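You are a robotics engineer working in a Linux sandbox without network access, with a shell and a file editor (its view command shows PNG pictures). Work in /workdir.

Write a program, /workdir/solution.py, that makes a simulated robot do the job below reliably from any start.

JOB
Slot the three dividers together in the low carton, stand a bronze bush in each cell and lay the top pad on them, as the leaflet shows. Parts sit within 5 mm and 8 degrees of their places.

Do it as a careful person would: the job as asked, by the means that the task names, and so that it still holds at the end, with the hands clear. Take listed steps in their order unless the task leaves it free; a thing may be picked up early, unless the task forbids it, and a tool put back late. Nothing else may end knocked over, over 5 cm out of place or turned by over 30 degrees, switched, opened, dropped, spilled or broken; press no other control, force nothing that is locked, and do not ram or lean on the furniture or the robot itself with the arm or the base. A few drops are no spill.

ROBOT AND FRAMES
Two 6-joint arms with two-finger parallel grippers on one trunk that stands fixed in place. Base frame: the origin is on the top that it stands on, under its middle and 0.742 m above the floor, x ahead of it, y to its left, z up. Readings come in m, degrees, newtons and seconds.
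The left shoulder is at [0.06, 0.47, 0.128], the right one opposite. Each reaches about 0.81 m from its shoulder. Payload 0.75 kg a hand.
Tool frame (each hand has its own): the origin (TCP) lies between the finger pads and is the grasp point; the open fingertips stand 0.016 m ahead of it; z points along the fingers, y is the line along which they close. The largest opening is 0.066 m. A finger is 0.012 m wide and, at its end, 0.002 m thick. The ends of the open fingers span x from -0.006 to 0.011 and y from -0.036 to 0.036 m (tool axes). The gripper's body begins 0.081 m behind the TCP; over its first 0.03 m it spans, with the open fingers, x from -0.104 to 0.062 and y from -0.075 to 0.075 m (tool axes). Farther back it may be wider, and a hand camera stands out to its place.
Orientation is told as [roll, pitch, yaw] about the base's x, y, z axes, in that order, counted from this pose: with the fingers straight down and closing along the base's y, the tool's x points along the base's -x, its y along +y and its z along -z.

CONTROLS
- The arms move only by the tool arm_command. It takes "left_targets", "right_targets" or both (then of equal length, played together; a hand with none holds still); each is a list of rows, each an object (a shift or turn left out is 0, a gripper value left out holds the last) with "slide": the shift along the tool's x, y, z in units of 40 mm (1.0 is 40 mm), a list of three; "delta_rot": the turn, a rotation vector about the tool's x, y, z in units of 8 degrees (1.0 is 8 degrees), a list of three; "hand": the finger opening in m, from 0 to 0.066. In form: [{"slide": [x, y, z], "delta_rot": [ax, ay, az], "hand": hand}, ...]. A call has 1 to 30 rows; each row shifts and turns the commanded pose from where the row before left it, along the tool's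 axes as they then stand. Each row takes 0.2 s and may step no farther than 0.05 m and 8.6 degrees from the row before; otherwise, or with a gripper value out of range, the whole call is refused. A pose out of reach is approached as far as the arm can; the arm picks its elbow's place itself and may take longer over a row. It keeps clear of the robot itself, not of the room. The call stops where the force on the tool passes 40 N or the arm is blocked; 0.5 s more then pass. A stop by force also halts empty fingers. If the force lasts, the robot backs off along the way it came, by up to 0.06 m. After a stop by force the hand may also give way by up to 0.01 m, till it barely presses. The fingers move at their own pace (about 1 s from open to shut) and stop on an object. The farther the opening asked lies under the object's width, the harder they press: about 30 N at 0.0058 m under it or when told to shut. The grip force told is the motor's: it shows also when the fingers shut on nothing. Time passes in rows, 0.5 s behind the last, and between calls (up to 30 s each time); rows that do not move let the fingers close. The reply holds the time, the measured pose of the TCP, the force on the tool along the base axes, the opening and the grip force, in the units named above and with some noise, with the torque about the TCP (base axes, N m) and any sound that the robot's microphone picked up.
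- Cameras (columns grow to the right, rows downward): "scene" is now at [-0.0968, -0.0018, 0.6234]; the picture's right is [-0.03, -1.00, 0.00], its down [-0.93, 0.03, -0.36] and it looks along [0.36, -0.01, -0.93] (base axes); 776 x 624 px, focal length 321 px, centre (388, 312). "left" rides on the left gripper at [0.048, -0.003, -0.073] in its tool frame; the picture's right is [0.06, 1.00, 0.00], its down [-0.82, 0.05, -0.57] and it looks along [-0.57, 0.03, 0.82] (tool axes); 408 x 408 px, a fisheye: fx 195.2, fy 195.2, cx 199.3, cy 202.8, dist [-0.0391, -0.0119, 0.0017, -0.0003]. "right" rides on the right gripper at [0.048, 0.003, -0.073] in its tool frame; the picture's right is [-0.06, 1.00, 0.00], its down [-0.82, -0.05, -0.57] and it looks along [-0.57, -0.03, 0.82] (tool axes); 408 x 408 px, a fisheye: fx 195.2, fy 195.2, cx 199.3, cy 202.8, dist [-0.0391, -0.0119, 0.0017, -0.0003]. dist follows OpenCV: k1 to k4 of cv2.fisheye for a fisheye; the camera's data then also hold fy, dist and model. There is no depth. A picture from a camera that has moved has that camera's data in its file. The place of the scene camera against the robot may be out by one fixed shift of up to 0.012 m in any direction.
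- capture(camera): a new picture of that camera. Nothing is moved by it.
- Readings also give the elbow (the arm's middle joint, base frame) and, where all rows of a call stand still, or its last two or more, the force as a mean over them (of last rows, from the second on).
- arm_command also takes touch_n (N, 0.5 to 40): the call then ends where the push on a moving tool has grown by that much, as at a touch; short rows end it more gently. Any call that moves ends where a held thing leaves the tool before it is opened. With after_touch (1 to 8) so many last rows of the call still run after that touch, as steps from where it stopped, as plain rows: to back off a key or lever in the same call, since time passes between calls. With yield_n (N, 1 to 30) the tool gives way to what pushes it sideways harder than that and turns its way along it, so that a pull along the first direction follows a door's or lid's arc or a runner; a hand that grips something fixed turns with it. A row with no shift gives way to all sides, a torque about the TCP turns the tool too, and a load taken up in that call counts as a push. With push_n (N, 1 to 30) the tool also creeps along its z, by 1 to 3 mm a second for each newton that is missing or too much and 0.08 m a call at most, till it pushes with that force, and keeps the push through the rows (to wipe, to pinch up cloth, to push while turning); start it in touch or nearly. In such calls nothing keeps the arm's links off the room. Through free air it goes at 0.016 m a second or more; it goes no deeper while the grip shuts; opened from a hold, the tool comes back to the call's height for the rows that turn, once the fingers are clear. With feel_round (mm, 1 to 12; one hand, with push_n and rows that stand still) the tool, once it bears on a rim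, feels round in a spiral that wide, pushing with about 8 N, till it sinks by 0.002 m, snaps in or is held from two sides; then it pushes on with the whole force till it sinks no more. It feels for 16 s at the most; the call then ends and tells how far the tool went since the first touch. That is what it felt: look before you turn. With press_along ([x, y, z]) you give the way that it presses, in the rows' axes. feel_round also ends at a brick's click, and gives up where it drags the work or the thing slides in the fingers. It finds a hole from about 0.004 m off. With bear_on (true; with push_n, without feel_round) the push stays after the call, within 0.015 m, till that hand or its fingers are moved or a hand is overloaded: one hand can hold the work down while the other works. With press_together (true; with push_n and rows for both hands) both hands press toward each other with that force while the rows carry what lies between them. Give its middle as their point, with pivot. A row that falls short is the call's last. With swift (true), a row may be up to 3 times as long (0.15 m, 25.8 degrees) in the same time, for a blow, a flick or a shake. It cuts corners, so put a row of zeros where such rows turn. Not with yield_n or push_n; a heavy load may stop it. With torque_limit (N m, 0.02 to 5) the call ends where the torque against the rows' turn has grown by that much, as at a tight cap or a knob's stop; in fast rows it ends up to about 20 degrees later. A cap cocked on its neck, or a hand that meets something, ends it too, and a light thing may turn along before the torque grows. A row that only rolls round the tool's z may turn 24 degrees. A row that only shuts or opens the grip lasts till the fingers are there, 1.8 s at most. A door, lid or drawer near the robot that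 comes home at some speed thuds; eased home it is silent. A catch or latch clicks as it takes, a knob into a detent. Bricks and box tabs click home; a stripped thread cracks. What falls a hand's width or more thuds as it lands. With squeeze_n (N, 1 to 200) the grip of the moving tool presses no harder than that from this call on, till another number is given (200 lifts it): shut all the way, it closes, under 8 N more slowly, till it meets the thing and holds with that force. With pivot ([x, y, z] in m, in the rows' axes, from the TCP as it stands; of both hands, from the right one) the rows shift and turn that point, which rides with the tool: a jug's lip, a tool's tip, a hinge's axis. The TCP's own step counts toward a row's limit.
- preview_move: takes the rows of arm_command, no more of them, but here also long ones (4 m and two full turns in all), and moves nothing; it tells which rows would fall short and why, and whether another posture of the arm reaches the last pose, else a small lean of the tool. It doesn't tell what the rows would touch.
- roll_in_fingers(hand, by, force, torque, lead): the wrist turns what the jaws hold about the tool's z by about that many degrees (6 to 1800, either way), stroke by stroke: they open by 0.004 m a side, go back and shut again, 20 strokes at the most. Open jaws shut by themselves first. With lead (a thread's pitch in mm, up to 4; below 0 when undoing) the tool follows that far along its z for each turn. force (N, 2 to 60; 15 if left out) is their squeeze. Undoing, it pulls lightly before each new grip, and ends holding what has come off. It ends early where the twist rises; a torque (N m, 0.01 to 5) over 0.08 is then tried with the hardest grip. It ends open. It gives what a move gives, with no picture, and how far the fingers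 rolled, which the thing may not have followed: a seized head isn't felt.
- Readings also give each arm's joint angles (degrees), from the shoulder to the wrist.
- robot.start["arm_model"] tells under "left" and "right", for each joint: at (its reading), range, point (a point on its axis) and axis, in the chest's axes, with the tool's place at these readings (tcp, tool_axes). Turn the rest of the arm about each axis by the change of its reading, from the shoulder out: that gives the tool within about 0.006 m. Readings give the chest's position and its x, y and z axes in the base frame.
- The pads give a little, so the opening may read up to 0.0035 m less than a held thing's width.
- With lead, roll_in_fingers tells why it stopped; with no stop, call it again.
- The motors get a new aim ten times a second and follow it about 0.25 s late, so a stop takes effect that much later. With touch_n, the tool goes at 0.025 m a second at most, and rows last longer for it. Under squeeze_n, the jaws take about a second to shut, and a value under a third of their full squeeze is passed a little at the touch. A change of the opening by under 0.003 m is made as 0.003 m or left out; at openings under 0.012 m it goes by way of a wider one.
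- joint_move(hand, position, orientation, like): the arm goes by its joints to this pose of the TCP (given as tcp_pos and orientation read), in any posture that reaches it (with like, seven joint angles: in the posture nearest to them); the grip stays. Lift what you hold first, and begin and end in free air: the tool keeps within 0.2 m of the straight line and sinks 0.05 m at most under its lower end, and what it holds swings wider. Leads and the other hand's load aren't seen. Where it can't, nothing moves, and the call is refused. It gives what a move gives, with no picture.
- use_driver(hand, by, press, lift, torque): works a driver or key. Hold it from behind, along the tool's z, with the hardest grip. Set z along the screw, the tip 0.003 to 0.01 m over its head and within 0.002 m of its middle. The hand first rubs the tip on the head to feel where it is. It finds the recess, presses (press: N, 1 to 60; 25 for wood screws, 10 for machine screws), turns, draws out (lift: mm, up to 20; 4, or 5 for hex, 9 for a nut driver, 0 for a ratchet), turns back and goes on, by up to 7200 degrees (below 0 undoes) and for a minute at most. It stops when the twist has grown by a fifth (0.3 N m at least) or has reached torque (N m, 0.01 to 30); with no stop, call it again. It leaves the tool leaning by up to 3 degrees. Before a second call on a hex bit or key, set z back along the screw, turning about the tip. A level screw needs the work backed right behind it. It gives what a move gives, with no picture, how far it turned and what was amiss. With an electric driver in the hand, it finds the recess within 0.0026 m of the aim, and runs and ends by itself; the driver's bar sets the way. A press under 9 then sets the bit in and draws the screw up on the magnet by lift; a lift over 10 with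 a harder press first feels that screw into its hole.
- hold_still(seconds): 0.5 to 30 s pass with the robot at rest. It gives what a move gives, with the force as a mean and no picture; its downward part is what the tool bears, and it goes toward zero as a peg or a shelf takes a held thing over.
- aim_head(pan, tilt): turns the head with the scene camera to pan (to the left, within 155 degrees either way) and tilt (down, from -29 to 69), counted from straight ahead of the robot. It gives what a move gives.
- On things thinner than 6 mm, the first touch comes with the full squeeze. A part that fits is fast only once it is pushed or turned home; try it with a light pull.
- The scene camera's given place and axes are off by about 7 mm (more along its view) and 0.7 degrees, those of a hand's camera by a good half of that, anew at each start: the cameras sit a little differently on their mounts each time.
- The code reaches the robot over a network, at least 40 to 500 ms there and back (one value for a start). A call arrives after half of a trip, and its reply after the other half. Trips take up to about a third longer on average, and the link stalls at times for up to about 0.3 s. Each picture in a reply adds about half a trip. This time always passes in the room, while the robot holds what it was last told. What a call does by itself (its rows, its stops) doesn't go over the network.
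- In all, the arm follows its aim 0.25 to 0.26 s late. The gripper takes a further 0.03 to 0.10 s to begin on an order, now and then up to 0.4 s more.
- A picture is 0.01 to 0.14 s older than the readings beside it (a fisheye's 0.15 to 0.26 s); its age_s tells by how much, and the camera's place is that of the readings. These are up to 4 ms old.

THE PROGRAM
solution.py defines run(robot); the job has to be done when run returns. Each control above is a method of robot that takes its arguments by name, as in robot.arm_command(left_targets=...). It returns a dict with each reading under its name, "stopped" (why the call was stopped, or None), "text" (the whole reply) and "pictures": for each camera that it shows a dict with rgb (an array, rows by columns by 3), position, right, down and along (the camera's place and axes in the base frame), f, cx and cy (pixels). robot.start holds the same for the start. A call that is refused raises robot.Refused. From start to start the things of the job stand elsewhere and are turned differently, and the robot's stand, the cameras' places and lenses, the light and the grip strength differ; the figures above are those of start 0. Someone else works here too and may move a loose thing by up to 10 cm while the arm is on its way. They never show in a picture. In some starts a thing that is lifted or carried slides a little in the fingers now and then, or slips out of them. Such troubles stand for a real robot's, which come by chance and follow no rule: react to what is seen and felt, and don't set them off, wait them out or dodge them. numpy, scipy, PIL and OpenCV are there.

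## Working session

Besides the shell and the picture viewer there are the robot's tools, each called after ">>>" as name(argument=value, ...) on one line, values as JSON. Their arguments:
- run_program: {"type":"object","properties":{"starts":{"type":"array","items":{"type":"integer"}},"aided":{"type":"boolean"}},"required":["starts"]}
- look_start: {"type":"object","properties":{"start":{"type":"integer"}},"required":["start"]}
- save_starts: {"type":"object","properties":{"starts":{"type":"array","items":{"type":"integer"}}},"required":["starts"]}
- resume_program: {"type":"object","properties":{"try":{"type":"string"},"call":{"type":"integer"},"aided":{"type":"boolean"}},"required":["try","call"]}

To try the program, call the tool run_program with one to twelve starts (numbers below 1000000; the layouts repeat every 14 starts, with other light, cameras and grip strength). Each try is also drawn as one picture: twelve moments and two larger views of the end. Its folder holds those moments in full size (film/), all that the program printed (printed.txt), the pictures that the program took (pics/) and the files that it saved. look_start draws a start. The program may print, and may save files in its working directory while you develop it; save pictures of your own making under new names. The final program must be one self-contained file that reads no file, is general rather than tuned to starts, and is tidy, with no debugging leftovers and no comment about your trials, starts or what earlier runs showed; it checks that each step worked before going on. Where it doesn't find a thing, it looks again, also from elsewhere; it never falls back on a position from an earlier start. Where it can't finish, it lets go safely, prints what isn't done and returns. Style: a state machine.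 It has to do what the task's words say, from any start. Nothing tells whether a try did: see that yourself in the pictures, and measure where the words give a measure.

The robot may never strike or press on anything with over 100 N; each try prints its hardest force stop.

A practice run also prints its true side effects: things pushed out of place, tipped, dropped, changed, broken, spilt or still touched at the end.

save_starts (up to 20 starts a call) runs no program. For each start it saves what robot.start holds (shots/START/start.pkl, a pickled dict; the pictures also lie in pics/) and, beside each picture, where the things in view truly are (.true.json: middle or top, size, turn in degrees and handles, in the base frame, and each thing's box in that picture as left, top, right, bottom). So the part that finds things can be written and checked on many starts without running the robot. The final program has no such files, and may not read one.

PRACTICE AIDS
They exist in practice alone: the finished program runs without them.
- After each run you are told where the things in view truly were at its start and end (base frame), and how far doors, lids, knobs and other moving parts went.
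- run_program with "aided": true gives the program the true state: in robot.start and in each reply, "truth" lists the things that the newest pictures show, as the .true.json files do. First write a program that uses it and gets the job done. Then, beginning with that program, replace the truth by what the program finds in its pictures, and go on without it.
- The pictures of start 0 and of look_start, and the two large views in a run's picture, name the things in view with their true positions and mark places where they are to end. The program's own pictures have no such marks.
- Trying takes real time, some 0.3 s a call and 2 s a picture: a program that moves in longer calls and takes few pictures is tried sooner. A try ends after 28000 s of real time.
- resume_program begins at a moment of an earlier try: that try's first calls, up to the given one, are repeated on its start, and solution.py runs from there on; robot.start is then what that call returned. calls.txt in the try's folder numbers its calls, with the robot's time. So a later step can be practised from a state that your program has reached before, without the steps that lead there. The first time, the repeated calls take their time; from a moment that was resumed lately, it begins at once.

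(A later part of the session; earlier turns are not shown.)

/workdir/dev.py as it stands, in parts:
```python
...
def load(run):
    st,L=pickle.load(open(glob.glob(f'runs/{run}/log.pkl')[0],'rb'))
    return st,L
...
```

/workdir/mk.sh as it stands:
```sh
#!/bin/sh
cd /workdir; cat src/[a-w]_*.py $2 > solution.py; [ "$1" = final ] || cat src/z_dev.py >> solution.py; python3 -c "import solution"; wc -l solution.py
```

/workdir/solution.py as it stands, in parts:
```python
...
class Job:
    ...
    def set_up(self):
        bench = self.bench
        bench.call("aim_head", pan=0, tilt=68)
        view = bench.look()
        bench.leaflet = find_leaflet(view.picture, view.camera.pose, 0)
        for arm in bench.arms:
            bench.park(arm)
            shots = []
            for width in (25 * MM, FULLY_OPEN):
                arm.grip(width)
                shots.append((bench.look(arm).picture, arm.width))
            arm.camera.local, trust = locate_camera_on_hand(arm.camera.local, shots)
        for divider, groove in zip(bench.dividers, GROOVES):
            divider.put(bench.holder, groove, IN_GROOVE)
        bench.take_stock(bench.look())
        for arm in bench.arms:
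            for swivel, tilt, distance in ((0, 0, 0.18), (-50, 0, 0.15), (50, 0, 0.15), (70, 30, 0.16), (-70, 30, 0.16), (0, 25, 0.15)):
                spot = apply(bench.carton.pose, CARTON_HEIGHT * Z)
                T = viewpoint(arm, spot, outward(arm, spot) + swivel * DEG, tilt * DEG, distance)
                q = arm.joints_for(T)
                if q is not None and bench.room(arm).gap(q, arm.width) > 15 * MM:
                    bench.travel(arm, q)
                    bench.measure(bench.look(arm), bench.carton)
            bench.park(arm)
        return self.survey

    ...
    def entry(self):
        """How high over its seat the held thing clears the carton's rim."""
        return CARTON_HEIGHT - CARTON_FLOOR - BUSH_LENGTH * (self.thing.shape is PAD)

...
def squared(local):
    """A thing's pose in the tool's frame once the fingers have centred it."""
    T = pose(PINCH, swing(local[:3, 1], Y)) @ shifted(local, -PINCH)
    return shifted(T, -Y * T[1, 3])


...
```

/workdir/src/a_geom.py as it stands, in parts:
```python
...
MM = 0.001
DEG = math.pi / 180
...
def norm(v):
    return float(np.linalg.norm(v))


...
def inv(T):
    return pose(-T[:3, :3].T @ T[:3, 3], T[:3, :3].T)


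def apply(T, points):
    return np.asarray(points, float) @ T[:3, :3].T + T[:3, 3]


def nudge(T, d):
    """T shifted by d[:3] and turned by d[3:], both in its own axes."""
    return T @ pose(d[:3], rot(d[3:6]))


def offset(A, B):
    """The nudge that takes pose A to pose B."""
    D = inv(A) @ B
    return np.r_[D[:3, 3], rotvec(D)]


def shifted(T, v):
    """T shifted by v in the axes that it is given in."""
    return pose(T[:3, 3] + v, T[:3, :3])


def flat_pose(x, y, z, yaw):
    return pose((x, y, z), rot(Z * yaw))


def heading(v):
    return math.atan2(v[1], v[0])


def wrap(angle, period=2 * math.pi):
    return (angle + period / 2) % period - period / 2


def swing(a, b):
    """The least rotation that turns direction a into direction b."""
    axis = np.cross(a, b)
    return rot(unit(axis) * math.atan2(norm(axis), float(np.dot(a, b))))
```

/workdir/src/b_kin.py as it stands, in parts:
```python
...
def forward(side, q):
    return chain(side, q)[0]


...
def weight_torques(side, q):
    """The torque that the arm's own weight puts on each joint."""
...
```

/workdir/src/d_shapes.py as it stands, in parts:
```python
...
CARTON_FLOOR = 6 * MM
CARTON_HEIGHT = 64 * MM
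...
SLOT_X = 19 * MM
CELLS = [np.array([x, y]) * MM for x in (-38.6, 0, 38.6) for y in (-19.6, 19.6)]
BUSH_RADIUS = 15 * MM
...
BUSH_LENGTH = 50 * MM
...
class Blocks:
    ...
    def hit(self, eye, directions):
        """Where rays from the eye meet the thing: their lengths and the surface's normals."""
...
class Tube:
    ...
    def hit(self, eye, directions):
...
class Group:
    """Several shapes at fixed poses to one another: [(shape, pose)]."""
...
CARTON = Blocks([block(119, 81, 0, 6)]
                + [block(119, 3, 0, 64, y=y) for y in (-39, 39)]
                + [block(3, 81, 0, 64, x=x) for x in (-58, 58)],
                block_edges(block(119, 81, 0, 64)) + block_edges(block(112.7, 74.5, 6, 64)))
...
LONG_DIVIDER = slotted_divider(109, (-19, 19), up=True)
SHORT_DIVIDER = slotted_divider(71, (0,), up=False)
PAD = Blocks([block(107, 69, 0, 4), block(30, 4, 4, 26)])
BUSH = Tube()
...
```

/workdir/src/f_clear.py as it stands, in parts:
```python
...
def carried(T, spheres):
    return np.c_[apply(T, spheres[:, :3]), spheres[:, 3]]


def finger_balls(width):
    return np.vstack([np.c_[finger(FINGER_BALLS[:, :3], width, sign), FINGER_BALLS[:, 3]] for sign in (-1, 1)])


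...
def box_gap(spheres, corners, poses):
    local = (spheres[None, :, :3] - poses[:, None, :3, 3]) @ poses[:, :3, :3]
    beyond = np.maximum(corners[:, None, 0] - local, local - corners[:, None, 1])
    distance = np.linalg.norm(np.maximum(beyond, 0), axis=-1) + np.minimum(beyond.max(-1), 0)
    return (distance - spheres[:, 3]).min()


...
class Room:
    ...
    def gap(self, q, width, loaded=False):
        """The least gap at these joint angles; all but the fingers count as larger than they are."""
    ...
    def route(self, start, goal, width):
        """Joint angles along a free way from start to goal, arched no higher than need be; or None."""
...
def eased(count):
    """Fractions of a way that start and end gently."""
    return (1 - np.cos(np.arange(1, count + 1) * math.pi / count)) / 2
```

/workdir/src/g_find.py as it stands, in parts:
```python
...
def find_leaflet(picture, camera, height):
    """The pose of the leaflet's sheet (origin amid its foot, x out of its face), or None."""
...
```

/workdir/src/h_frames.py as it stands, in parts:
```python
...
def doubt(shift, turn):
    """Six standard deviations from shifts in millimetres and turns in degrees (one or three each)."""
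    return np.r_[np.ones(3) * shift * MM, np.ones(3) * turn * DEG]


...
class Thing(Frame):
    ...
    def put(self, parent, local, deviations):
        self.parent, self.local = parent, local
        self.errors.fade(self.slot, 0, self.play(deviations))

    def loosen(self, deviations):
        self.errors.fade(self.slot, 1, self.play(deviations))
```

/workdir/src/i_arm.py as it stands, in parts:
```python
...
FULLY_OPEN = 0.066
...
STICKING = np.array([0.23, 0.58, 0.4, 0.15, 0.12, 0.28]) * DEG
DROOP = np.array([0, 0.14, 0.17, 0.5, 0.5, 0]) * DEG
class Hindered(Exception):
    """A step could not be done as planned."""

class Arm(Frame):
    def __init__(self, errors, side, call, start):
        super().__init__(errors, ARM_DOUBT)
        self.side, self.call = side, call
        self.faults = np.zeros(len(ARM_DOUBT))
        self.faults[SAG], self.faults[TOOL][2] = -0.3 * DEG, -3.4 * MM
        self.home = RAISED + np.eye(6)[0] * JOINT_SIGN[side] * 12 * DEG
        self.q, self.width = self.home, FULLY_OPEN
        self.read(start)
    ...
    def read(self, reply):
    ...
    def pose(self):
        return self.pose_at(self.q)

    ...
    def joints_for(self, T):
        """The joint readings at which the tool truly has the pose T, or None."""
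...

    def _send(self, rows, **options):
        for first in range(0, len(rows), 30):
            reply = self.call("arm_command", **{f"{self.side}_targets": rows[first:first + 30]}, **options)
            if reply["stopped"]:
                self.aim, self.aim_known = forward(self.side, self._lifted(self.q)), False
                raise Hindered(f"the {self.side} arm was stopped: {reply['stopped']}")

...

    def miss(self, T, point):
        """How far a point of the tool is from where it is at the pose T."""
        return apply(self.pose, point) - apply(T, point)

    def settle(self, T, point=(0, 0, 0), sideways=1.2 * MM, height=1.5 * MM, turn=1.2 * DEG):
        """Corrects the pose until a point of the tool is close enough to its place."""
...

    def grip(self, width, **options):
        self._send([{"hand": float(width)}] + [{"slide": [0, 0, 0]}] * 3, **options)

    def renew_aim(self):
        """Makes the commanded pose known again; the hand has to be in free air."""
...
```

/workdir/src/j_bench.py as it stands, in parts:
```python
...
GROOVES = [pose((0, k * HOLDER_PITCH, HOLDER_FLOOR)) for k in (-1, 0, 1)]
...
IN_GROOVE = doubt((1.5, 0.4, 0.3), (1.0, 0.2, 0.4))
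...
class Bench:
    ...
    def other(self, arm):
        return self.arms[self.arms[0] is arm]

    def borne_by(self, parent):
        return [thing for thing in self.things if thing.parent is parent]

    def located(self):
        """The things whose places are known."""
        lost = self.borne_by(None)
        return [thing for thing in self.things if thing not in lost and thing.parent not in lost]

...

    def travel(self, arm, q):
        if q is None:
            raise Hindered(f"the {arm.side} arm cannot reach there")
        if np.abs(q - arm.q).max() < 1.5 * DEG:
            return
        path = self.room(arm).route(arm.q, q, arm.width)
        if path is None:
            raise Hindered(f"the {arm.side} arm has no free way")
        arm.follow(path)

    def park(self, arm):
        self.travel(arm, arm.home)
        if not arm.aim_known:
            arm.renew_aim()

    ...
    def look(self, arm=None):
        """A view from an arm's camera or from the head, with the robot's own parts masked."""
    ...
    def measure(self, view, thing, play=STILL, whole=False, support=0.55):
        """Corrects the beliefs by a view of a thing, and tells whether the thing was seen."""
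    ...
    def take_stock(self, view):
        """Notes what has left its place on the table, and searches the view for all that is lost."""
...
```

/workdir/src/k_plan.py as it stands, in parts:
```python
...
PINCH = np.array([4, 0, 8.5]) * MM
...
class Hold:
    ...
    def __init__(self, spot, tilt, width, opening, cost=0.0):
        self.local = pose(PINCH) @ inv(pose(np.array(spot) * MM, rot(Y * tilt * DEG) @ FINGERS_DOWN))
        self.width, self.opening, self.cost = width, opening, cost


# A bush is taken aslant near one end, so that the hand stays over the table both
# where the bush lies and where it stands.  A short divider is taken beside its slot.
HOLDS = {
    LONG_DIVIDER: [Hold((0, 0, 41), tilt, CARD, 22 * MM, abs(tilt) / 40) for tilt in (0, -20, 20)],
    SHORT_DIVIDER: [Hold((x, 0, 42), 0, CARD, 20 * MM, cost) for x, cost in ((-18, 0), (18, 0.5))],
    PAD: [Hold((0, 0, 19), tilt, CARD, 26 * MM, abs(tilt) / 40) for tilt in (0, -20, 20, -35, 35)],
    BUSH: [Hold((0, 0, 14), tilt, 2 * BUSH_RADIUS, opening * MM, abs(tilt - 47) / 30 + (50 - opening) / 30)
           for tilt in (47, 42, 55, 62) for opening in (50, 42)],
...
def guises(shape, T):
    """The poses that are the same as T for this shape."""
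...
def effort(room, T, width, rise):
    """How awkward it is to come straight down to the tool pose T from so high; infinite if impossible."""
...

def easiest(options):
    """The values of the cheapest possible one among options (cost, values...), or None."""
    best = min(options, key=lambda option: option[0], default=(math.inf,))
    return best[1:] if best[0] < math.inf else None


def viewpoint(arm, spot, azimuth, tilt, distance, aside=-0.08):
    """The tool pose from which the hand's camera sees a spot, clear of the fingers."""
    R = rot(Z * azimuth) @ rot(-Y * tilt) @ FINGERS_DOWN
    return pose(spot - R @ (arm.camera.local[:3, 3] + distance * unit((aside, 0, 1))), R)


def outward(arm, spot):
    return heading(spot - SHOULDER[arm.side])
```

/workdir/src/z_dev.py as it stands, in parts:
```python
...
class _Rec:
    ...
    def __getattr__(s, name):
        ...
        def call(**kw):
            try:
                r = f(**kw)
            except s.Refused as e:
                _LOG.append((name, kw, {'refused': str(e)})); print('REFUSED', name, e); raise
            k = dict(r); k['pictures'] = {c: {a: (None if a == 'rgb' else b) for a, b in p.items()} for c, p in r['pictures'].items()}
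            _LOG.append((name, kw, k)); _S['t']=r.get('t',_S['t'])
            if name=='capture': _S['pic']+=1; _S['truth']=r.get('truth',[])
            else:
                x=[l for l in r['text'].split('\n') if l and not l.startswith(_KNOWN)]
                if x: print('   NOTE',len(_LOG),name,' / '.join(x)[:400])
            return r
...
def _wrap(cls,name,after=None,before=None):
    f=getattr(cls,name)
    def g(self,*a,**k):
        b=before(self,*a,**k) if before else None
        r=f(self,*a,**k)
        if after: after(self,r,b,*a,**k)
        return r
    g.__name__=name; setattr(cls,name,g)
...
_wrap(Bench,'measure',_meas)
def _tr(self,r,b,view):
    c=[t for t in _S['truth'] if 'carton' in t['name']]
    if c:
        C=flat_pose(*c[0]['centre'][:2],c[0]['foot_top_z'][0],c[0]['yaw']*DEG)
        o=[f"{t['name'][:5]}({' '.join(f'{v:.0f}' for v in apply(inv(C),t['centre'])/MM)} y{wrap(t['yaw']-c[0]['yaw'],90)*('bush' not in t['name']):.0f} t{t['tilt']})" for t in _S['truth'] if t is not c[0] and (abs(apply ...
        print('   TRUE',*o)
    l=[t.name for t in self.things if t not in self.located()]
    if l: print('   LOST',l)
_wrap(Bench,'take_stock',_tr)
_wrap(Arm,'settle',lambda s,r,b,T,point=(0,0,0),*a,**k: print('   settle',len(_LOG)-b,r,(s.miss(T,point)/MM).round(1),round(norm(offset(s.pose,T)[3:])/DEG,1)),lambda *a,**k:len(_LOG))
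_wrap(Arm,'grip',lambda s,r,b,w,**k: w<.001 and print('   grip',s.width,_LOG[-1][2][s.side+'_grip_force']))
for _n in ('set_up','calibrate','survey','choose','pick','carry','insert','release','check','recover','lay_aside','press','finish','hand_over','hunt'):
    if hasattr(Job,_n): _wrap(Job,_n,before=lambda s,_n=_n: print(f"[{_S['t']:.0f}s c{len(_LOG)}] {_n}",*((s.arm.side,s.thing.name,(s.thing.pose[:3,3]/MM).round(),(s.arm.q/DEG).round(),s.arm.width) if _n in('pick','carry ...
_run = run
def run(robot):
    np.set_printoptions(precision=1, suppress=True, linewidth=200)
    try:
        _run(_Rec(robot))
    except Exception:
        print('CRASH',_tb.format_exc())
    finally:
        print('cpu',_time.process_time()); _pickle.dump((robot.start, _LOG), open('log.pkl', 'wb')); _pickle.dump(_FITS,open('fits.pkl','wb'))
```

```bash
cd /workdir && cp -r src src_006 && python3 - <<'E'
import re
p='src/i_arm.py'; s=open(p).read()
a=s.index("    def _send(self"); b=s.index("    def miss(self")
s=s[:a]+'''    def _send(self, rows):
        for first in range(0, len(rows), 30):
            reply = self.call("arm_command", **{f"{self.side}_targets": rows[first:first + 30]})
            if reply["stopped"] or "out of reach" in reply["text"]:
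                self.aim, self.aim_known = forward(self.side, self._lifted(self.q)), False
                raise Hindered(f"the {self.side} arm did not get there: {reply['stopped'] or 'out of reach'}")

    def _lifted(self, q):
        return q - DROOP * weight_torques(self.side, q)

    def can_follow(self, path):
        """Asks the robot whether it would get through these joint angles."""
        aims = [self.aim] + [forward(self.side, q) for q in path[::-math.ceil(len(path) / 30)][::-1]]
        rows = [row(offset(a, b)) for a, b in zip(aims, aims[1:])]
        return "would fall short" not in self.call("preview_move", **{f"{self.side}_targets": rows})["text"]

    def follow(self, path):
        """Goes through joint angles, each joint led by what it takes to move it."""
        rows, anchor, sense = [], self.q, np.zeros(6)
        self.trim *= math.exp(-norm(path[-1] - self.q) / (40 * DEG))
        for q in path:
            anchor = np.clip(anchor, q - 0.15 * DEG, q + 0.15 * DEG)
            sense = (q - anchor) / (0.15 * DEG)
            aim = forward(self.side, self._lifted(q) + self.trim + STICKING * sense)
            whole = offset(self.aim, aim)
            for left in range(max(1, math.ceil(norm(whole[:3]) / 0.045), math.ceil(norm(whole[3:]) / (8 * DEG))), 0, -1):
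                step = offset(self.aim, aim) / left
                rows.append(row(step))
                self.aim = nudge(self.aim, step)
        self._send(rows)
        self._learn(path[-1], sense)

    def _learn(self, goal, sense):
        self.trim += 0.4 * np.abs(sense) * np.clip(goal - self.q, -0.5 * DEG, 0.5 * DEG)
        self.trim = np.clip(self.trim, -0.8 * DEG, 0.8 * DEG)

    def glide(self, T, pace=10 * MM):
        """Goes straight to the tool pose T, by about so much a row."""
        start = self.pose
        whole = offset(start, T)
        count = max(1, math.ceil(norm(whole[:3]) / pace), math.ceil(norm(whole[3:]) / (4 * DEG)))
        path = [self.joints_for(nudge(start, whole * part)) for part in eased(count)]
        if any(q is None for q in path):
            raise Hindered(f"the {self.side} arm cannot reach there")
        self.follow(path)

    def rise(self, height):
        """Goes straight up, slowly at first."""
        start = self.pose
        self.glide(shifted(start, Z * min(height, 20 * MM)), 4 * MM)
        if height > 20 * MM:
            self.glide(shifted(start, Z * height))

'''+s[b:]
s=s.replace('''    def grip(self, width, **options):
        self._send([{"hand": float(width)}] + [{"slide": [0, 0, 0]}] * 3, **options)''','''    def grip(self, width):
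        if abs(width - self.width) > 1 * MM:
            self._send([{"hand": float(width)}] + [row(np.zeros(6))] * 3)''')
s=s.replace('''class Arm(Frame):''','''def row(step):
    return {"slide": (step[:3] / 0.04).tolist(), "delta_rot": (step[3:] / (8 * DEG)).tolist()}


class Arm(Frame):''')
open(p,'w').write(s)
p='src/d_shapes.py'; s=open(p).read()
s=s.replace("for x in (-38.6, 0, 38.6)","for x in (0, -38.6, 38.6)")
open(p,'w').write(s)
E
cat > src/l_job.py <<'E'


# --------------------------------------------------------------------------
# The job, as a state machine: each state returns the next one
# --------------------------------------------------------------------------

MOVED = doubt((4, 4, 0.1), (0.1, 0.1, 10))
JOSTLED = doubt((0.5, 0.5, 0.05), (0.05, 0.05, 0.4))
SLID = doubt((1.5, 0.3, 1.5), (1.0, 3.0, 1.0))
SET_DOWN = doubt((1.5, 1.5, 0.5), (1.0, 1.0, 1.5))
MOST_SETBACKS = 25

SEATS = {LONG_DIVIDER: [pose(CARTON_FLOOR * Z)],
         SHORT_DIVIDER: [flat_pose(x, 0, CARTON_FLOOR, math.pi / 2) for x in (-SLOT_X, SLOT_X)],
         BUSH: [flat_pose(*cell, CARTON_FLOOR + BUSH_LENGTH / 2, 0) for cell in CELLS],
         PAD: [pose((CARTON_FLOOR + BUSH_LENGTH) * Z)]}
# Turned by so much, a divider passes the carton's rim with room to spare.
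TWISTS = {LONG_DIVIDER: 20 * DEG, SHORT_DIVIDER: 26 * DEG, BUSH: 0, PAD: 0}


class Job:
    def __init__(self, robot):
        self.bench = Bench(robot)
        self.arm = self.thing = self.hold = self.guise = self.seat = self.watcher = None
        self.packed = []

    def run(self):
        state, setbacks = self.set_up, 0
        while state:
            try:
                state = state()
            except Hindered as setback:
                print(f"Setback: {setback}.")
                setbacks += 1
                state = self.recover if setbacks < MOST_SETBACKS else None

    # ---- States

    def set_up(self):
        bench = self.bench
        bench.call("aim_head", pan=0, tilt=68)
        view = bench.look()
        bench.leaflet = find_leaflet(view.picture, view.camera.pose, 0)
        for arm in bench.arms:
            bench.park(arm)
            shots = []
            for width in (25 * MM, FULLY_OPEN):
                arm.grip(width)
                shots.append((bench.look(arm).picture, arm.width))
            arm.camera.local, trust = locate_camera_on_hand(arm.camera.local, shots)
        for divider, groove in zip(bench.dividers, GROOVES):
            divider.put(bench.holder, groove, IN_GROOVE)
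        bench.take_stock(bench.look())
        for arm in bench.arms:
            for swivel, tilt, distance in ((0, 0, 0.18), (-50, 0, 0.15), (50, 0, 0.15), (70, 30, 0.16), (-70, 30, 0.16), (0, 25, 0.15)):
                spot = apply(bench.carton.pose, CARTON_HEIGHT * Z)
                T = viewpoint(arm, spot, outward(arm, spot) + swivel * DEG, tilt * DEG, distance)
                q = arm.joints_for(T)
                if q is not None and bench.room(arm).gap(q, arm.width) > 15 * MM:
                    bench.travel(arm, q)
                    bench.measure(bench.look(arm), bench.carton)
            bench.park(arm)
        return self.survey

    def survey(self):
        bench = self.bench
        for arm in sorted(bench.arms, key=lambda arm: arm is self.arm):
            bench.park(arm)
        self.watcher = None
        bench.take_stock(bench.look())
        return self.choose

    def choose(self):
        bench = self.bench
        left = [thing for thing in bench.dividers + bench.bushes + [bench.pad] if thing not in self.packed]
        if not left:
            return None
        due = [thing for thing in left if thing.shape is left[0].shape and thing in bench.located()]
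        options = []
        for arm, hold in itertools.product(bench.arms, HOLDS[left[0].shape]):
            putting = min(option[0] for option in self.ways_to_seat(arm, left[0], hold.local, hold.width))
            for thing in due:
                options += [(cost + putting, *rest) for cost, *rest in self.ways_to_take(arm, thing, hold)]
        for self.arm, self.thing, self.hold, self.guise in by_ease(options):
            if bench.can_reach(self.arm, [self.over_thing(height) for height in (70 * MM, 35 * MM, -3 * MM)]):
                return self.pick
        print("cannot take", left[0].name)
        return None

    def pick(self):
        bench, arm, thing, hold = self.bench, self.arm, self.thing, self.hold
        arm.grip(FULLY_OPEN)
        bench.travel(arm, arm.joints_for(self.over_thing(70 * MM)))
        self.sight(MOVED)
        arm.glide(self.over_thing(35 * MM))
        self.sight(JOSTLED)
        arm.grip(hold.opening)
        arm.settle(self.over_thing(28 * MM), PINCH, 2 * MM, 4 * MM, 2 * DEG)
        arm.glide(self.over_thing(4 * MM), 5 * MM)
        self.sight(JOSTLED)
        arm.settle(self.over_thing(0), PINCH, 1 * MM, 1.2 * MM)
        arm.grip(0)
        if not hold.fits(arm.width):
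            raise Hindered(f"the fingers missed the {thing.name}")
        thing.put(arm, squared(inv(arm.pose) @ thing.pose @ self.guise), SLID / 2)
        arm.rise(75 * MM)
        return self.carry

    def carry(self):
        bench, arm, thing = self.bench, self.arm, self.thing
        self.watch(SLID)
        for self.seat, in by_ease(self.ways_to_seat(arm, thing, thing.local, self.hold.width)):
            if bench.can_reach(arm, [self.over_seat(self.rim() + height, 1) for height in (18 * MM, -6 * MM)]):
                break
        else:
            raise Hindered(f"the {thing.name} cannot be seated as it is held")
        bench.travel(arm, arm.joints_for(self.over_seat(self.rim() + 18 * MM, 1)))
        if thing.shape is not BUSH and not self.watcher:
            self.post_watcher()
        return self.enter

    def enter(self):
        rim = self.rim()
        self.watch(SLID, carton=True)
        self.lower(rim + 18 * MM, rim + 7 * MM, 1)
        self.watch(SLID / 3, carton=True)
        self.arm.settle(self.over_seat(rim + 3.5 * MM, 1), self.foot(), 1.2 * MM, 2 * MM, 1 * DEG)
        self.lower(rim + 3.5 * MM, rim - 5 * MM, 1)
        return self.insert

    def insert(self):
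        bench, arm, thing = self.bench, self.arm, self.thing
        start = self.rim() - 7 * MM
        if thing.shape is not PAD:
            arm.glide(self.over_seat(start + 1.5 * MM), 3 * MM)
            self.watch(SLID / 2, carton=True)
            arm.settle(self.over_seat(start), self.foot(), 0.9 * MM, 2 * MM, 1 * DEG)
        end = self.release_height(bench.room(arm), self.over_seat(0), self.hold.width) if thing.shape is BUSH else -1 * MM
        self.lower(start, end)
        self.watch(SLID / 2, carton=True)
        astray = offset(self.over_seat(max(end, 0)) @ thing.local, thing.pose)
        if norm(astray[:3]) > 4 * MM or norm(astray[3:]) > 5 * DEG:
            raise Hindered(f"the {thing.name} did not go home")
        return self.release

    def release(self):
        arm, thing = self.arm, self.thing
        arm.grip(self.hold.width + 9 * MM)
        thing.put(self.bench.carton, self.seat, SET_DOWN)
        if thing.shape is not BUSH:
            arm.grip(20 * MM)
        arm.rise(60 * MM)
        arm.grip(FULLY_OPEN)
        return self.check

    def check(self):
        bench, thing = self.bench, self.thing
        for arm in filter(None, (self.watcher, self.arm)):
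            view = bench.look(arm)
            bench.measure(view, bench.carton, JOSTLED / 2)
            seen = bench.measure(view, thing, support=0.65)
            for divider in bench.dividers:
                if divider in self.packed and thing is not bench.pad:
                    bench.measure(view, divider, doubt((0.4, 0.4, 0.05), (0.3, 0.3, 2)))
        if not seen:
            thing.parent = None
            raise Hindered(f"the {thing.name} is not in its place")
        self.packed.append(thing)
        return self.survey

    def recover(self):
        bench = self.bench
        for arm in bench.arms:
            if bench.borne_by(arm) and not self.hold.fits(arm.width):
                self.thing.parent = None
            if not bench.borne_by(arm) and arm is self.arm:
                arm.grip(max(arm.width, self.hold.opening))
            if arm.pose[2, 3] < 0.13:
                arm.rise(0.135 - arm.pose[2, 3])
            if not arm.aim_known:
                arm.renew_aim()
        return self.carry if self.thing and self.thing.parent is self.arm else self.survey

    # ---- Looking at the thing at hand

    def sight(self, play):
        bench, thing = self.bench, self.thing
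        view = bench.look(self.arm)
        if thing.parent is bench.holder:
            seen = bench.measure(view, bench.holder, play, whole=True) and bench.measure(view, thing)
        else:
            seen = bench.measure(view, thing, play)
        if not seen:
            raise Hindered(f"the {thing.name} is no longer where it was")

    def watch(self, play, carton=False):
        bench, thing = self.bench, self.thing
        thing.loosen(play)
        for arm in filter(None, (self.watcher, self.arm)):
            view = bench.look(arm)
            if carton:
                bench.measure(view, bench.carton)
            if not any(bench.measure(view, thing, more * SLID, support=0.6) for more in (0, 2, 5)):
                raise Hindered(f"the {thing.name} is not seen in the fingers")

    def post_watcher(self):
        bench, watcher = self.bench, self.bench.other(self.arm)
        room, spot = bench.room(watcher), apply(bench.carton.pose, CARTON_HEIGHT * Z)
        poses = [viewpoint(watcher, spot, heading(bench.carton.pose[:3, 0]) + azimuth * DEG, 40 * DEG, distance, -0.3)
                 for azimuth in (45, 135, 225, 315) for distance in (0.22, 0.25, 0.28)]
        for T, in by_ease((effort(room, T, FULLY_OPEN, 0) + 5 * norm(T[:3, 3] - spot), T) for T in poses):
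            if bench.can_reach(watcher, [T]):
                watcher.grip(FULLY_OPEN)
                bench.travel(watcher, watcher.joints_for(T))
                self.watcher = watcher
                return

    # ---- Poses on the way

    def lower(self, start, end, slack=0):
        for height in np.linspace(start, end, math.ceil((start - end) / (4.5 * MM)) + 1)[1:]:
            T = self.over_seat(height, slack)
            self.arm.glide(T, 2.5 * MM)
            if self.arm.miss(T, self.foot())[2] > 3.8 * MM and 0 < height < self.rim():
                raise Hindered(f"the {self.thing.name} caught on an edge")

    def foot(self):
        return apply(self.thing.local, -Z * BUSH_LENGTH / 2 * (self.thing.shape is BUSH))

    def rim(self):
        """How high over its seat the held thing clears the carton's rim."""
        return CARTON_HEIGHT - CARTON_FLOOR - BUSH_LENGTH * (self.thing.shape is PAD)

    def over_thing(self, height):
        return shifted(self.thing.pose @ self.guise @ inv(self.hold.local), Z * height)

    def over_seat(self, height, slack=0):
        """The tool's pose with the held thing so high over its seat; with slack, kept off the rim."""
        bench, shape, spot = self.bench, self.thing.shape, self.seat[:3, 3]
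        shift = Z * height
        if shape is SHORT_DIVIDER:
            slots = apply(bench.long_divider.local, [(x, 0, 36 * MM) for x in (-SLOT_X, SLOT_X)])
            shift += min(slots - spot, key=norm) * (1, 0.5, 0)
        elif shape is BUSH:
            walls = [(CARTON, np.eye(4))] + [(divider.shape, divider.local) for divider in bench.dividers]
            room = Group(walls).hit(spot + 15 * MM * Z, np.array([X, Y, -X, -Y]))[0]
            shift[:2] = np.clip((room[:2] - room[2:]) / 2, -3 * MM, 3 * MM) + np.sign(spot[:2].round(3)) * (0.6 - 2.6 * slack) * MM
        seat = shifted(self.seat, shift) @ flat_pose(0, 0, 0, slack * TWISTS[shape])
        return bench.carton.pose @ seat @ inv(self.thing.local)

    def free_seat(self, thing):
        taken = [each.local for each in self.packed if each.shape is thing.shape]
        return next(T for T in SEATS[thing.shape] if all(norm(T[:2, 3] - U[:2, 3]) > 15 * MM for U in taken))

    def release_height(self, room, T, width):
        fingers = finger_balls(width + 9 * MM)
        return next((height for height in np.arange(15, 60) * MM
                     if box_gap(carried(shifted(T, Z * height), fingers), room.corners, room.poses) > 3 * MM), 60 * MM)

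    def ways_to_seat(self, arm, thing, local, width):
        room = self.bench.room(arm, [thing])
        for guise in guises(thing.shape, self.free_seat(thing)):
            T = self.bench.carton.pose @ guise @ inv(local)
            low = self.release_height(room, T, width) if thing.shape is BUSH else 0
            yield effort(room, shifted(T, Z * low), width + 9 * MM, 75 * MM - low), guise

    def ways_to_take(self, arm, thing, hold):
        room = self.bench.room(arm, [thing])
        for guise in guises(thing.shape, thing.pose):
            yield (hold.cost + effort(room, guise @ inv(hold.local), hold.opening, 70 * MM),
                   arm, thing, hold, inv(thing.pose) @ guise)


def squared(local):
    """A thing's pose in the tool's frame once the fingers have centred it."""
    T = pose(PINCH, swing(local[:3, 1], Y)) @ shifted(local, -PINCH)
    return shifted(T, -Y * T[1, 3])


def run(robot):
    Job(robot).run()
E
python3 - <<'E'
p='/workdir/src/k_plan.py'; s=open(p).read()
a=s.index("def easiest"); b=s.index("def viewpoint")
s=s[:a]+'''def by_ease(options):
    """The values of the possible ones among options (cost, values...), the cheapest first."""
    return [values for cost, *values in sorted(options, key=lambda option: option[0]) if cost < math.inf]


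'''+s[b:]
s=s.replace('''        self.width, self.opening, self.cost = width, opening, cost
''','''        self.width, self.opening, self.cost = width, opening, cost

    def fits(self, width):
        """Whether fingers that have stopped at this opening hold the thing."""
        return max(1.2 * MM, self.width - 5 * MM) < width < self.width + 3 * MM
''')
open(p,'w').write(s)
p='/workdir/src/j_bench.py'; s=open(p).read()
s=s.replace('''    def travel(self, arm, q):''','''    def can_reach(self, arm, poses):
        """Whether the arm has a free way to the first of these tool poses and can go on to the others."""
        stops = [arm.joints_for(T) for T in poses]
        if any(q is None for q in stops):
            return False
        path = self.room(arm).route(arm.q, stops[0], arm.width)
        return path is not None and arm.can_follow(path + stops[1:])

    def travel(self, arm, q):''')
open(p,'w').write(s)
p='/workdir/src/z_dev.py'; s=open(p).read()
a=s.index("def _tr(self"); b=s.index("_wrap(Arm,'settle'")
s=s[:a]+'''def _true(*a,**k):
    c=_S.get('carton')
    if c:
        C=flat_pose(*c['centre'][:2],c['foot_top_z'][0],c['yaw']*DEG)
        o=[f"{t['name'][:5]}({' '.join(f'{v:.0f}' for v in apply(inv(C),t['centre'])/MM)} y{wrap(t['yaw']-c['yaw'],90)*('bush' not in t['name']):.0f} t{t['tilt']})" for t in _S['truth'] if 'carton' not in t['name'] and (abs(apply(inv(C),t['centre'])[:2])<(.06,.04)).all()]
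        print('   TRUE',*o)
def _bel(j,*a,**k):
    print('   BELIEF',*[f"{t.name[:5]}({' '.join(f'{v:.1f}' for v in t.local[:3,3]/MM)} y{wrap(heading(t.local[:3,0])/DEG,90)*(t.shape is not BUSH):.0f} t{math.acos(min(1,abs(t.local[2,2])))/DEG:.0f})" for t in j.bench.borne_by(j.bench.carton)]); _true()
_wrap(Job,'check',_bel)
def _tr(self,r,b,view):
    l=[t.name for t in self.things if t not in self.located()]
    if l: print('   LOST',l)
_wrap(Bench,'take_stock',_tr)
_MOV=[]
_wrap(Arm,'_learn',before=lambda s,goal,sense:_MOV.append(dict(side=s.side,goal=goal,q=s.q,q0=_S['q0'],sense=sense,trim=s.trim.copy(),aim=s.aim,w=s.width,state=_S.get('state'),call=len(_LOG))))
_wrap(Arm,'follow',before=lambda s,p:_S.update(q0=s.q))
_wrap(Arm,'miss',lambda s,r,b,*a:_S.setdefault('miss',[]).append(r))
def _low(f):
    def lower(s,a,b,*r):
        _S['miss']=[]
        try: f(s,a,b,*r)
        finally: print(f'   lower {a/MM:.0f}..{b/MM:.0f}',' | '.join(' '.join(f'{v:.1f}' for v in m/MM) for m in _S['miss']))
    return lower
Job.lower=_low(Job.lower)
_lc=locate_camera_on_hand
def locate_camera_on_hand(m,shots):
    r=_lc(m,shots); print('   mount',offset(m,r[0])/_U,round(r[1],2)); return r
'''+s[b:]
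s=s.replace("_S['truth']=r.get('truth',[])","_S['truth']=r.get('truth',[]); _S.update({'carton':t for t in _S['truth'] if 'carton' in t['name']})")
s=s.replace("'carry','insert','release'","'carry','enter','insert','release'").replace("before=lambda s,_n=_n: print(","before=lambda s,_n=_n: _S.update(state=_n) or print(").replace("if _n in('pick','carry','insert')","if _n in('pick','carry','enter')")
s=s.replace("_pickle.dump(_FITS,open('fits.pkl','wb'))","_pickle.dump(_FITS,open('fits.pkl','wb')); _pickle.dump(_MOV,open('mov.pkl','wb'))")
s=s.replace("if x: print('   NOTE'","if x and (name!='preview_move' or 'would fall short' in r['text']): print('   NOTE'")
open(p,'w').write(s)
E
./mk.sh; python3 - <<'E'
import pickle,glob
for f in glob.glob('/workdir/runs/*/log.pkl'):
    st,L=pickle.load(open(f,'rb'))
    for n,kw,r in L:
        if n=='preview_move': print(f,r.get('text')[:300], list(r)[:8])
E
```

```text
1675 solution.pyTraceback (most recent call last):
  File "<stdin>", line 4, in <module>
ValueError: too many values to unpack (expected 3)
```

```bash
cd /workdir && grep -rh -i "would\|preview" runs/00[2-5]*/printed.txt | cut -c1-300 | head
```

```text
left hand would fall short: row 1 (row 1: joint 5 at its end (1 is at the shoulder); short by 0.46 m and 0.0 degrees; no clear posture reaches the last pose from here)
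```

>>> run_program(starts=[4,0,1,5], aided=true)

```text
start 4: the program ran to its end; ended at 708 s after 432 calls; force stops 0; side effects: none; picture: runs/007_start4/film.png
truly, at the start (base frame, m): long divider middle [0.283, -0.237, 0.033], turned 107.0 degrees; short divider middle [0.245, -0.249, 0.033], turned 107.0 degrees; short divider middle [0.206, -0.261, 0.033], turned 107.0 degrees; bronze bush middle [0.312, -0.104, 0.012], turned -87.0 degrees; bronze bush middle [0.259, 0.095, 0.012], turned 81.0 degrees; bronze bush middle [0.21, 0.321, 0.012], turned 18.0 degrees; bronze bush middle [0.299, -0.008, 0.012], turned 168.0 degrees; bronze bush middle [0.109, 0.164, 0.012], turned -26.0 degrees; bronze bush middle [0.201, 0.404, 0.012], turned -175.0 degrees; top pad middle [0.007, 0.158, 0.01], turned -110.0 degrees; divider holder middle [0.245, -0.249, 0.009], turned 107.0 degrees; low carton middle [0.171, -0.028, 0.029], turned 92.0 degrees
truly, at the end (base frame, m): long divider middle [0.173, -0.027, 0.027], turned 92.0 degrees; short divider middle [0.174, -0.046, 0.027], turned 2.0 degrees; short divider middle [0.171, -0.008, 0.027], turned 2.0 degrees; bronze bush middle [0.194, -0.066, 0.028], turned -30.0 degrees; bronze bush middle [0.192, -0.026, 0.028], turned 31.0 degrees; bronze bush middle [0.21, 0.321, 0.012], turned 18.0 degrees; bronze bush middle [0.152, -0.03, 0.028], turned 45.0 degrees; bronze bush middle [0.192, 0.013, 0.028], turned -44.0 degrees; bronze bush middle [0.153, -0.067, 0.028], turned 33.0 degrees; top pad middle [0.007, 0.158, 0.01], turned -110.0 degrees; divider holder middle [0.245, -0.249, 0.009], turned 107.0 degrees
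on@table ok s0.86 n125 chi1 0.2 -0.0 -0.3 0.0 -0.0 0.2
   f198 right bush@carton ok s0.88 n44 chi3 -0.3 2.4 -0.4 -0.4 -0.4 0.0
   f199 right long divider@carton ok s0.87 n43 chi0 -0.0 -0.0 0.0 0.0 -0.0 0.3
   f200 right short divider@carton ok s0.95 n22 chi0 0.0 0.0 0.0 -0.0 -0.0 -0.1
   f201 right short divider@carton ok s0.87 n35 chi0 -0.1 -0.3 0.1 -0.0 0.0 0.0
   BELIEF long (1.1 -0.6 6.7 y1 t0) short(-18.5 -0.7 6.4 y0 t0) short(20.1 -0.1 6.5 y0 t0) bush(-1.3 20.0 30.9 y0 t0) bush(40.4 -21.1 30.7 y-0 t0) bush(0.8 -19.9 30.8 y0 t0) bush(-39.0 -20.3 30.7 y-0 t0) bush(-39.0 20.1 30.7 y0 t0)
   TRUE long (1 -1 30 y0 t0) short(-18 -1 30 y0 t0) short(20 0 30 y0 t0) bronz(-39 -21 31 y-0 t0) bronz(1 -20 31 y0 t180) bronz(-1 20 31 y0 t0) bronz(40 -21 31 y0 t0) bronz(-38 20 31 y0 t180)
[695s c424] survey
[701s c426] choose
   NOTE 427 preview_move left hand would fall short: row 18 (row 18: the arm would meet the robot's body; short by 0.028 m and 0.0 degrees; no clear posture reaches the last pose from here; it does with the tool turned by [4.0, 14.0, -5.0] degrees about the base axes)
   NOTE 428 preview_move left hand would fall short: row 18 (row 18: the arm would meet the robot's body; short by 0.028 m and 0.0 degrees; no clear posture reaches the last pose from here; it does with the tool turned by [4.0, 14.0, -5.0] degrees about the base axes)
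   NOTE 429 preview_move left hand would fall short: row 18, 19 (row 18: the arm would meet the robot's body; short by 0.004 m and 0.0 degrees; no clear posture reaches the last pose from here; it does with the tool turned by [-13.0, 21.0, -17.0] degrees about the base axes)
   NOTE 430 preview_move left hand would fall short: row 18, 19 (row 18: the arm would meet the robot's body; short by 0.004 m and 0.0 degrees; no clear posture reaches the last pose from here; it does with the tool turned by [-13.0, 21.0, -17.0] degrees about the base axes)
   NOTE 431 preview_move left hand would fall short: row 19, 20 (row 19: the arm would meet the robot's body; short by 0.017 m and 0.0 degrees; no clear posture reaches the last pose from here; it does with the tool turned by [9.0, 25.0, -14.0] degrees about the base axes)
   NOTE 432 preview_move left hand would fall short: row 19, 20 (row 19: the arm would meet the robot's body; short by 0.017 m and 0.0 degrees; no clear posture reaches the last pose from here; it does with the tool turned by [9.0, 25.0, -14.0] degrees about the base axes)
cannot take bush
cpu 76.322722232

start 0: the program ran to its end; ended at 708 s after 386 calls; force stops 0; side effects: none; picture: runs/007_start0/film.png
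truly, at the start (base frame, m): long divider middle [0.148, -0.224, 0.034], turned 124.0 degrees; short divider middle [0.115, -0.247, 0.034], turned 124.0 degrees; short divider middle [0.082, -0.269, 0.034], turned 124.0 degrees; bronze bush middle [0.238, -0.059, 0.013], turned -15.0 degrees; bronze bush middle [0.156, 0.248, 0.013], turned -73.0 degrees; bronze bush middle [0.152, 0.324, 0.013], turned -128.0 degrees; bronze bush middle [0.229, 0.189, 0.013], turned 153.0 degrees; bronze bush middle [0.251, 0.073, 0.013], turned -118.0 degrees; bronze bush middle [0.024, 0.336, 0.013], turned -105.0 degrees; top pad middle [0.025, 0.128, 0.011], turned -129.0 degrees; low carton middle [0.132, -0.037, 0.03], turned 92.0 degrees; divider holder middle [0.115, -0.247, 0.01], turned 124.0 degrees
truly, at the end (base frame, m): long divider middle [0.131, -0.035, 0.028], turned 91.0 degrees; short divider middle [0.131, -0.055, 0.028], turned 178.0 degrees; short divider middle [0.13, -0.016, 0.028], turned -179.0 degrees; bronze bush middle [0.114, -0.071, 0.029], turned 31.0 degrees; bronze bush middle [0.113, -0.036, 0.029], turned 49.0 degrees; bronze bush middle [0.152, 0.324, 0.013], turned -128.0 degrees; bronze bush middle [0.151, -0.034, 0.029], turned 46.0 degrees; bronze bush middle [0.149, -0.073, 0.029], turned 45.0 degrees; bronze bush middle [0.024, 0.336, 0.013], turned -105.0 degrees; top pad middle [0.025, 0.128, 0.011], turned -129.0 degrees; divider holder middle [0.115, -0.247, 0.01], turned 125.0 degrees
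s c371] release
[693s c375] check
   f172 left carton@table ok s0.84 n141 chi1 -0.3 -0.1 0.1 0.0 0.0 -0.1
   f173 left bush@carton ok s0.86 n40 chi9 3.5 2.6 -0.2 -0.4 0.3 -0.0
   f174 left long divider@carton ok s0.93 n46 chi0 0.0 -0.1 0.0 0.0 0.0 -0.1
   f175 left short divider@carton ok s0.93 n30 chi4 -0.0 0.0 0.0 0.0 -0.1 -4.0
   f176 left short divider@carton ok s0.92 n35 chi0 -0.0 -0.1 0.0 0.0 -0.1 -0.1
   BELIEF long (0.8 -0.1 6.7 y-1 t0) short(-18.4 -0.1 6.5 y-4 t0) short(20.0 -0.4 6.2 y-0 t0) bush(-34.7 17.9 30.9 y0 t1) bush(0.8 18.0 30.8 y0 t0) bush(-37.7 -17.9 30.8 y-0 t0) bush(1.4 -20.1 30.8 y0 t0)
   TRUE long (1 -0 30 y0 t0) short(-19 0 30 y-3 t0) short(20 1 30 y0 t0) bronz(-35 18 31 y0 t180) bronz(0 18 31 y-0 t0) bronz(2 -20 31 y-0 t180) bronz(-37 -17 31 y0 t180)
[693s c376] survey
[699s c378] choose
   NOTE 379 preview_move left hand would fall short: row 14, 15, 16, 17 (row 14: the arm would meet the robot's body; short by 0.017 m and 9.0 degrees; no clear posture reaches the last pose from here)
   NOTE 380 preview_move left hand would fall short: row 13, 14, 15, 16, 17 (row 13: the arm would meet the robot's body; short by 0.004 m and 2.0 degrees; no clear posture reaches the last pose from here)
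   NOTE 381 preview_move left hand would fall short: row 14, 15, 16, 17 (row 14: the arm would meet the robot's body; short by 0.017 m and 9.0 degrees; no clear posture reaches the last pose from here)
   NOTE 382 preview_move left hand would fall short: row 13, 14, 15, 16 (row 13: the arm would meet the robot's body; short by 0.015 m and 8.0 degrees; no clear posture reaches the last pose from here)
   NOTE 383 preview_move left hand would fall short: row 13, 14, 15, 16, 17 (row 13: the arm would meet the robot's body; short by 0.004 m and 2.0 degrees; no clear posture reaches the last pose from here)
   NOTE 384 preview_move left hand would fall short: row 20, 21, 22, 23, 24, 25 (row 20: the arm would meet the robot's body; short by 0.006 m and 1.0 degrees; no clear posture reaches the last pose from here)
   NOTE 385 preview_move left hand would fall short: row 20, 21, 22, 23, 24, 25 (row 20: the arm would meet the robot's body; short by 0.006 m and 1.0 degrees; no clear posture reaches the last pose from here)
   NOTE 386 preview_move left hand would fall short: row 13, 14, 15, 16 (row 13: the arm would meet the robot's body; short by 0.015 m and 8.0 degrees; no clear posture reaches the last pose from here)
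cannot take bush
cpu 68.908570686

start 1: the program ran to its end; ended at 254 s after 152 calls; force stops 0; side effects: none; picture: runs/007_start1/film.png
truly, at the start (base frame, m): long divider middle [0.228, -0.104, 0.027], turned 100.0 degrees; short divider middle [0.188, -0.111, 0.027], turned 100.0 degrees; short divider middle [0.149, -0.117, 0.027], turned 100.0 degrees; bronze bush middle [0.301, -0.096, 0.006], turned 38.0 degrees; bronze bush middle [0.339, 0.18, 0.006], turned 105.0 degrees; bronze bush middle [0.011, 0.305, 0.006], turned -54.0 degrees; bronze bush middle [0.317, 0.024, 0.006], turned -33.0 degrees; bronze bush middle [0.254, 0.337, 0.006], turned -82.0 degrees; bronze bush middle [0.079, 0.199, 0.006], turned -160.0 degrees; top pad middle [0.218, 0.2, 0.004], turned 23.0 degrees; divider holder middle [0.188, -0.111, 0.003], turned 100.0 degrees; low carton middle [0.187, 0.061, 0.023], turned 92.0 degrees
truly, at the end (base frame, m): long divider middle [0.188, 0.061, 0.021], turned 92.0 degrees; short divider middle [0.188, 0.042, 0.021], turned 2.0 degrees; short divider middle [0.149, -0.117, 0.027], turned 99.0 degrees; bronze bush middle [0.301, -0.096, 0.006], turned 38.0 degrees; bronze bush middle [0.339, 0.18, 0.006], turned 105.0 degrees; bronze bush middle [0.011, 0.305, 0.006], turned -54.0 degrees; bronze bush middle [0.317, 0.024, 0.006], turned -33.0 degrees; bronze bush middle [0.254, 0.337, 0.006], turned -82.0 degrees; bronze bush middle [0.079, 0.199, 0.006], turned -160.0 degrees; top pad middle [0.218, 0.2, 0.004], turned 23.0 degrees; low carton middle [0.188, 0.061, 0.023], turned 92.0 degrees; divider holder middle [0.188, -0.111, 0.003], turned 99.0 degrees; leaflet middle [-0.164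, 0.058, 0.124], turned 93.0 degrees
 carton@table ok s0.73 n117 chi3 0.0 -0.5 0.0 0.1 -0.1 0.0
   f71 left short divider@carton ok s0.84 n17 chi1 0.1 -1.4 0.2 0.3 -0.1 -0.1
   f72 left long divider@carton ok s0.81 n36 chi1 -0.3 -0.2 0.3 0.1 0.0 0.1
   f73 right carton@table ok s0.86 n192 chi2 0.0 0.2 -0.4 0.1 0.1 0.2
   f74 right short divider@carton ok s0.92 n35 chi3 0.0 1.0 0.5 -0.4 0.1 -0.4
   f75 right long divider@carton ok s0.76 n69 chi1 0.6 0.1 0.1 -0.4 0.1 0.0
   BELIEF long (-0.0 -0.3 6.9 y0 t0) short(-19.4 -0.1 6.6 y-1 t0)
   TRUE long (0 0 30 y0 t0) short(-19 1 30 y0 t0)
[250s c150] survey
Setback: the left arm has no free way.
[250s c150] recover
[254s c152] survey
Setback: the left arm has no free way.
[254s c152] recover
[254s c152] survey
Setback: the left arm has no free way.
[254s c152] recover
[254s c152] survey
Setback: the left arm has no free way.
[254s c152] recover
[254s c152] survey
Setback: the left arm has no free way.
[254s c152] recover
[254s c152] survey
Setback: the left arm has no free way.
[254s c152] recover
[254s c152] survey
Setback: the left arm has no free way.
[254s c152] recover
[254s c152] survey
Setback: the left arm has no free way.
[254s c152] recover
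[254s c152] survey
Setback: the left arm has no free way.
[254s c152] recover
[254s c152] survey
Setback: the left arm has no free way.
[254s c152] recover
[254s c152] survey
Setback: the left arm has no free way.
[254s c152] recover
[254s c152] survey
Setback: the left arm has no free way.
[254s c152] recover
[254s c152] survey
Setback: the left arm has no free way.
[254s c152] recover
[254s c152] survey
Setback: the left arm has no free way.
[254s c152] recover
[254s c152] survey
Setback: the left arm has no free way.
[254s c152] recover
[254s c152] survey
Setback: the left arm has no free way.
[254s c152] recover
[254s c152] survey
Setback: the left arm has no free way.
[254s c152] recover
[254s c152] survey
Setback: the left arm has no free way.
[254s c152] recover
[254s c152] survey
Setback: the left arm has no free way.
[254s c152] recover
[254s c152] survey
Setback: the left arm has no free way.
[254s c152] recover
[254s c152] survey
Setback: the left arm has no free way.
[254s c152] recover
[254s c152] survey
Setback: the left arm has no free way.
[254s c152] recover
[254s c152] survey
Setback: the left arm has no free way.
[254s c152] recover
[254s c152] survey
Setback: the left arm has no free way.
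[254s c152] recover
[254s c152] survey
Setback: the left arm has no free way.
cpu 29.849585383

start 5: the program ran to its end; ended at 637 s after 388 calls; force stops 0; side effects: none; picture: runs/007_start5/film.png
truly, at the start (base frame, m): long divider middle [0.097, -0.238, 0.027], turned 117.0 degrees; short divider middle [0.061, -0.256, 0.027], turned 117.0 degrees; short divider middle [0.025, -0.274, 0.027], turned 117.0 degrees; bronze bush middle [0.253, 0.135, 0.006], turned -84.0 degrees; bronze bush middle [0.203, 0.339, 0.006], turned 62.0 degrees; bronze bush middle [-0.019, 0.298, 0.006], turned 159.0 degrees; bronze bush middle [0.13, 0.259, 0.006], turned -61.0 degrees; bronze bush middle [0.257, -0.072, 0.006], turned -91.0 degrees; bronze bush middle [0.216, 0.05, 0.006], turned 41.0 degrees; top pad middle [0.103, 0.13, 0.004], turned -160.0 degrees; low carton middle [0.124, -0.011, 0.023], turned 86.0 degrees; divider holder middle [0.061, -0.256, 0.003], turned 117.0 degrees
truly, at the end (base frame, m): long divider middle [0.123, -0.009, 0.021], turned 85.0 degrees; short divider middle [0.122, -0.028, 0.021], turned 175.0 degrees; short divider middle [0.125, 0.01, 0.021], turned 175.0 degrees; bronze bush middle [0.143, -0.01, 0.022], turned 38.0 degrees; bronze bush middle [0.203, 0.339, 0.006], turned 62.0 degrees; bronze bush middle [-0.019, 0.298, 0.006], turned 159.0 degrees; bronze bush middle [0.104, -0.007, 0.022], turned 41.0 degrees; bronze bush middle [0.1, -0.046, 0.022], turned -20.0 degrees; bronze bush middle [0.14, -0.05, 0.022], turned -19.0 degrees; top pad middle [0.103, 0.13, 0.004], turned -160.0 degrees; divider holder middle [0.061, -0.256, 0.003], turned 117.0 degrees
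.0 -0.0 0.1 0.0
[618s c375] release
[625s c379] check
   f172 right carton@table ok s0.89 n123 chi1 -0.1 0.1 0.2 -0.0 0.0 0.0
   f173 right bush@carton ok s0.87 n48 chi1 -0.9 0.1 -0.4 -0.0 -0.2 -0.0
   f174 right long divider@carton ok s0.90 n31 chi0 -0.0 -0.1 0.0 0.0 0.0 -0.2
   f175 right short divider@carton ok s0.91 n38 chi0 -0.0 -0.0 0.0 -0.1 -0.1 0.2
   f176 right short divider@carton ok s0.66 n3 chi0 0.1 0.0 0.0 0.0 0.0 0.3
   BELIEF long (0.2 0.1 6.8 y0 t0) short(-18.6 0.2 6.5 y-0 t0) short(19.7 0.2 6.3 y0 t0) bush(1.3 -19.9 30.7 y0 t0) bush(-38.2 -19.9 30.7 y-0 t0) bush(1.2 19.8 30.8 y0 t0) bush(-38.3 20.5 30.7 y-0 t0)
   TRUE long (1 1 30 y0 t0) short(-18 0 30 y0 t0) short(20 1 30 y0 t0) bronz(2 -19 31 y0 t180) bronz(1 20 31 y-0 t0) bronz(-38 21 31 y-0 t0) bronz(-38 -19 31 y-0 t180)
[625s c380] survey
[630s c382] choose
   NOTE 383 preview_move left hand would fall short: row 20 (row 20: the arm would meet the robot's body; short by 0.036 m and 1.0 degrees; no clear posture reaches the last pose from here; it does with the tool turned by [13.0, 5.0, 5.0] degrees about the base axes)
   NOTE 384 preview_move left hand would fall short: row 20 (row 20: the arm would meet the robot's body; short by 0.036 m and 1.0 degrees; no clear posture reaches the last pose from here; it does with the tool turned by [13.0, 5.0, 5.0] degrees about the base axes)
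   NOTE 385 preview_move left hand would fall short: row 22, 23 (row 22: the arm would meet the robot's body; short by 0.007 m and 0.0 degrees; no clear posture reaches the last pose from here; it does with the tool turned by [15.0, 26.0, -1.0] degrees about the base axes)
   NOTE 386 preview_move left hand would fall short: row 22, 23 (row 22: the arm would meet the robot's body; short by 0.007 m and 0.0 degrees; no clear posture reaches the last pose from here; it does with the tool turned by [15.0, 26.0, -1.0] degrees about the base axes)
   NOTE 387 preview_move left hand would fall short: row 21 (row 21: the arm would meet the robot's body; short by 0.039 m and 1.0 degrees; no clear posture reaches the last pose from here; it does with the tool turned by [28.0, -12.0, 0.0] degrees about the base axes)
   NOTE 388 preview_move left hand would fall short: row 21 (row 21: the arm would meet the robot's body; short by 0.039 m and 1.0 degrees; no clear posture reaches the last pose from here; it does with the tool turned by [28.0, -12.0, 0.0] degrees about the base axes)
cannot take bush
cpu 74.014571164
```

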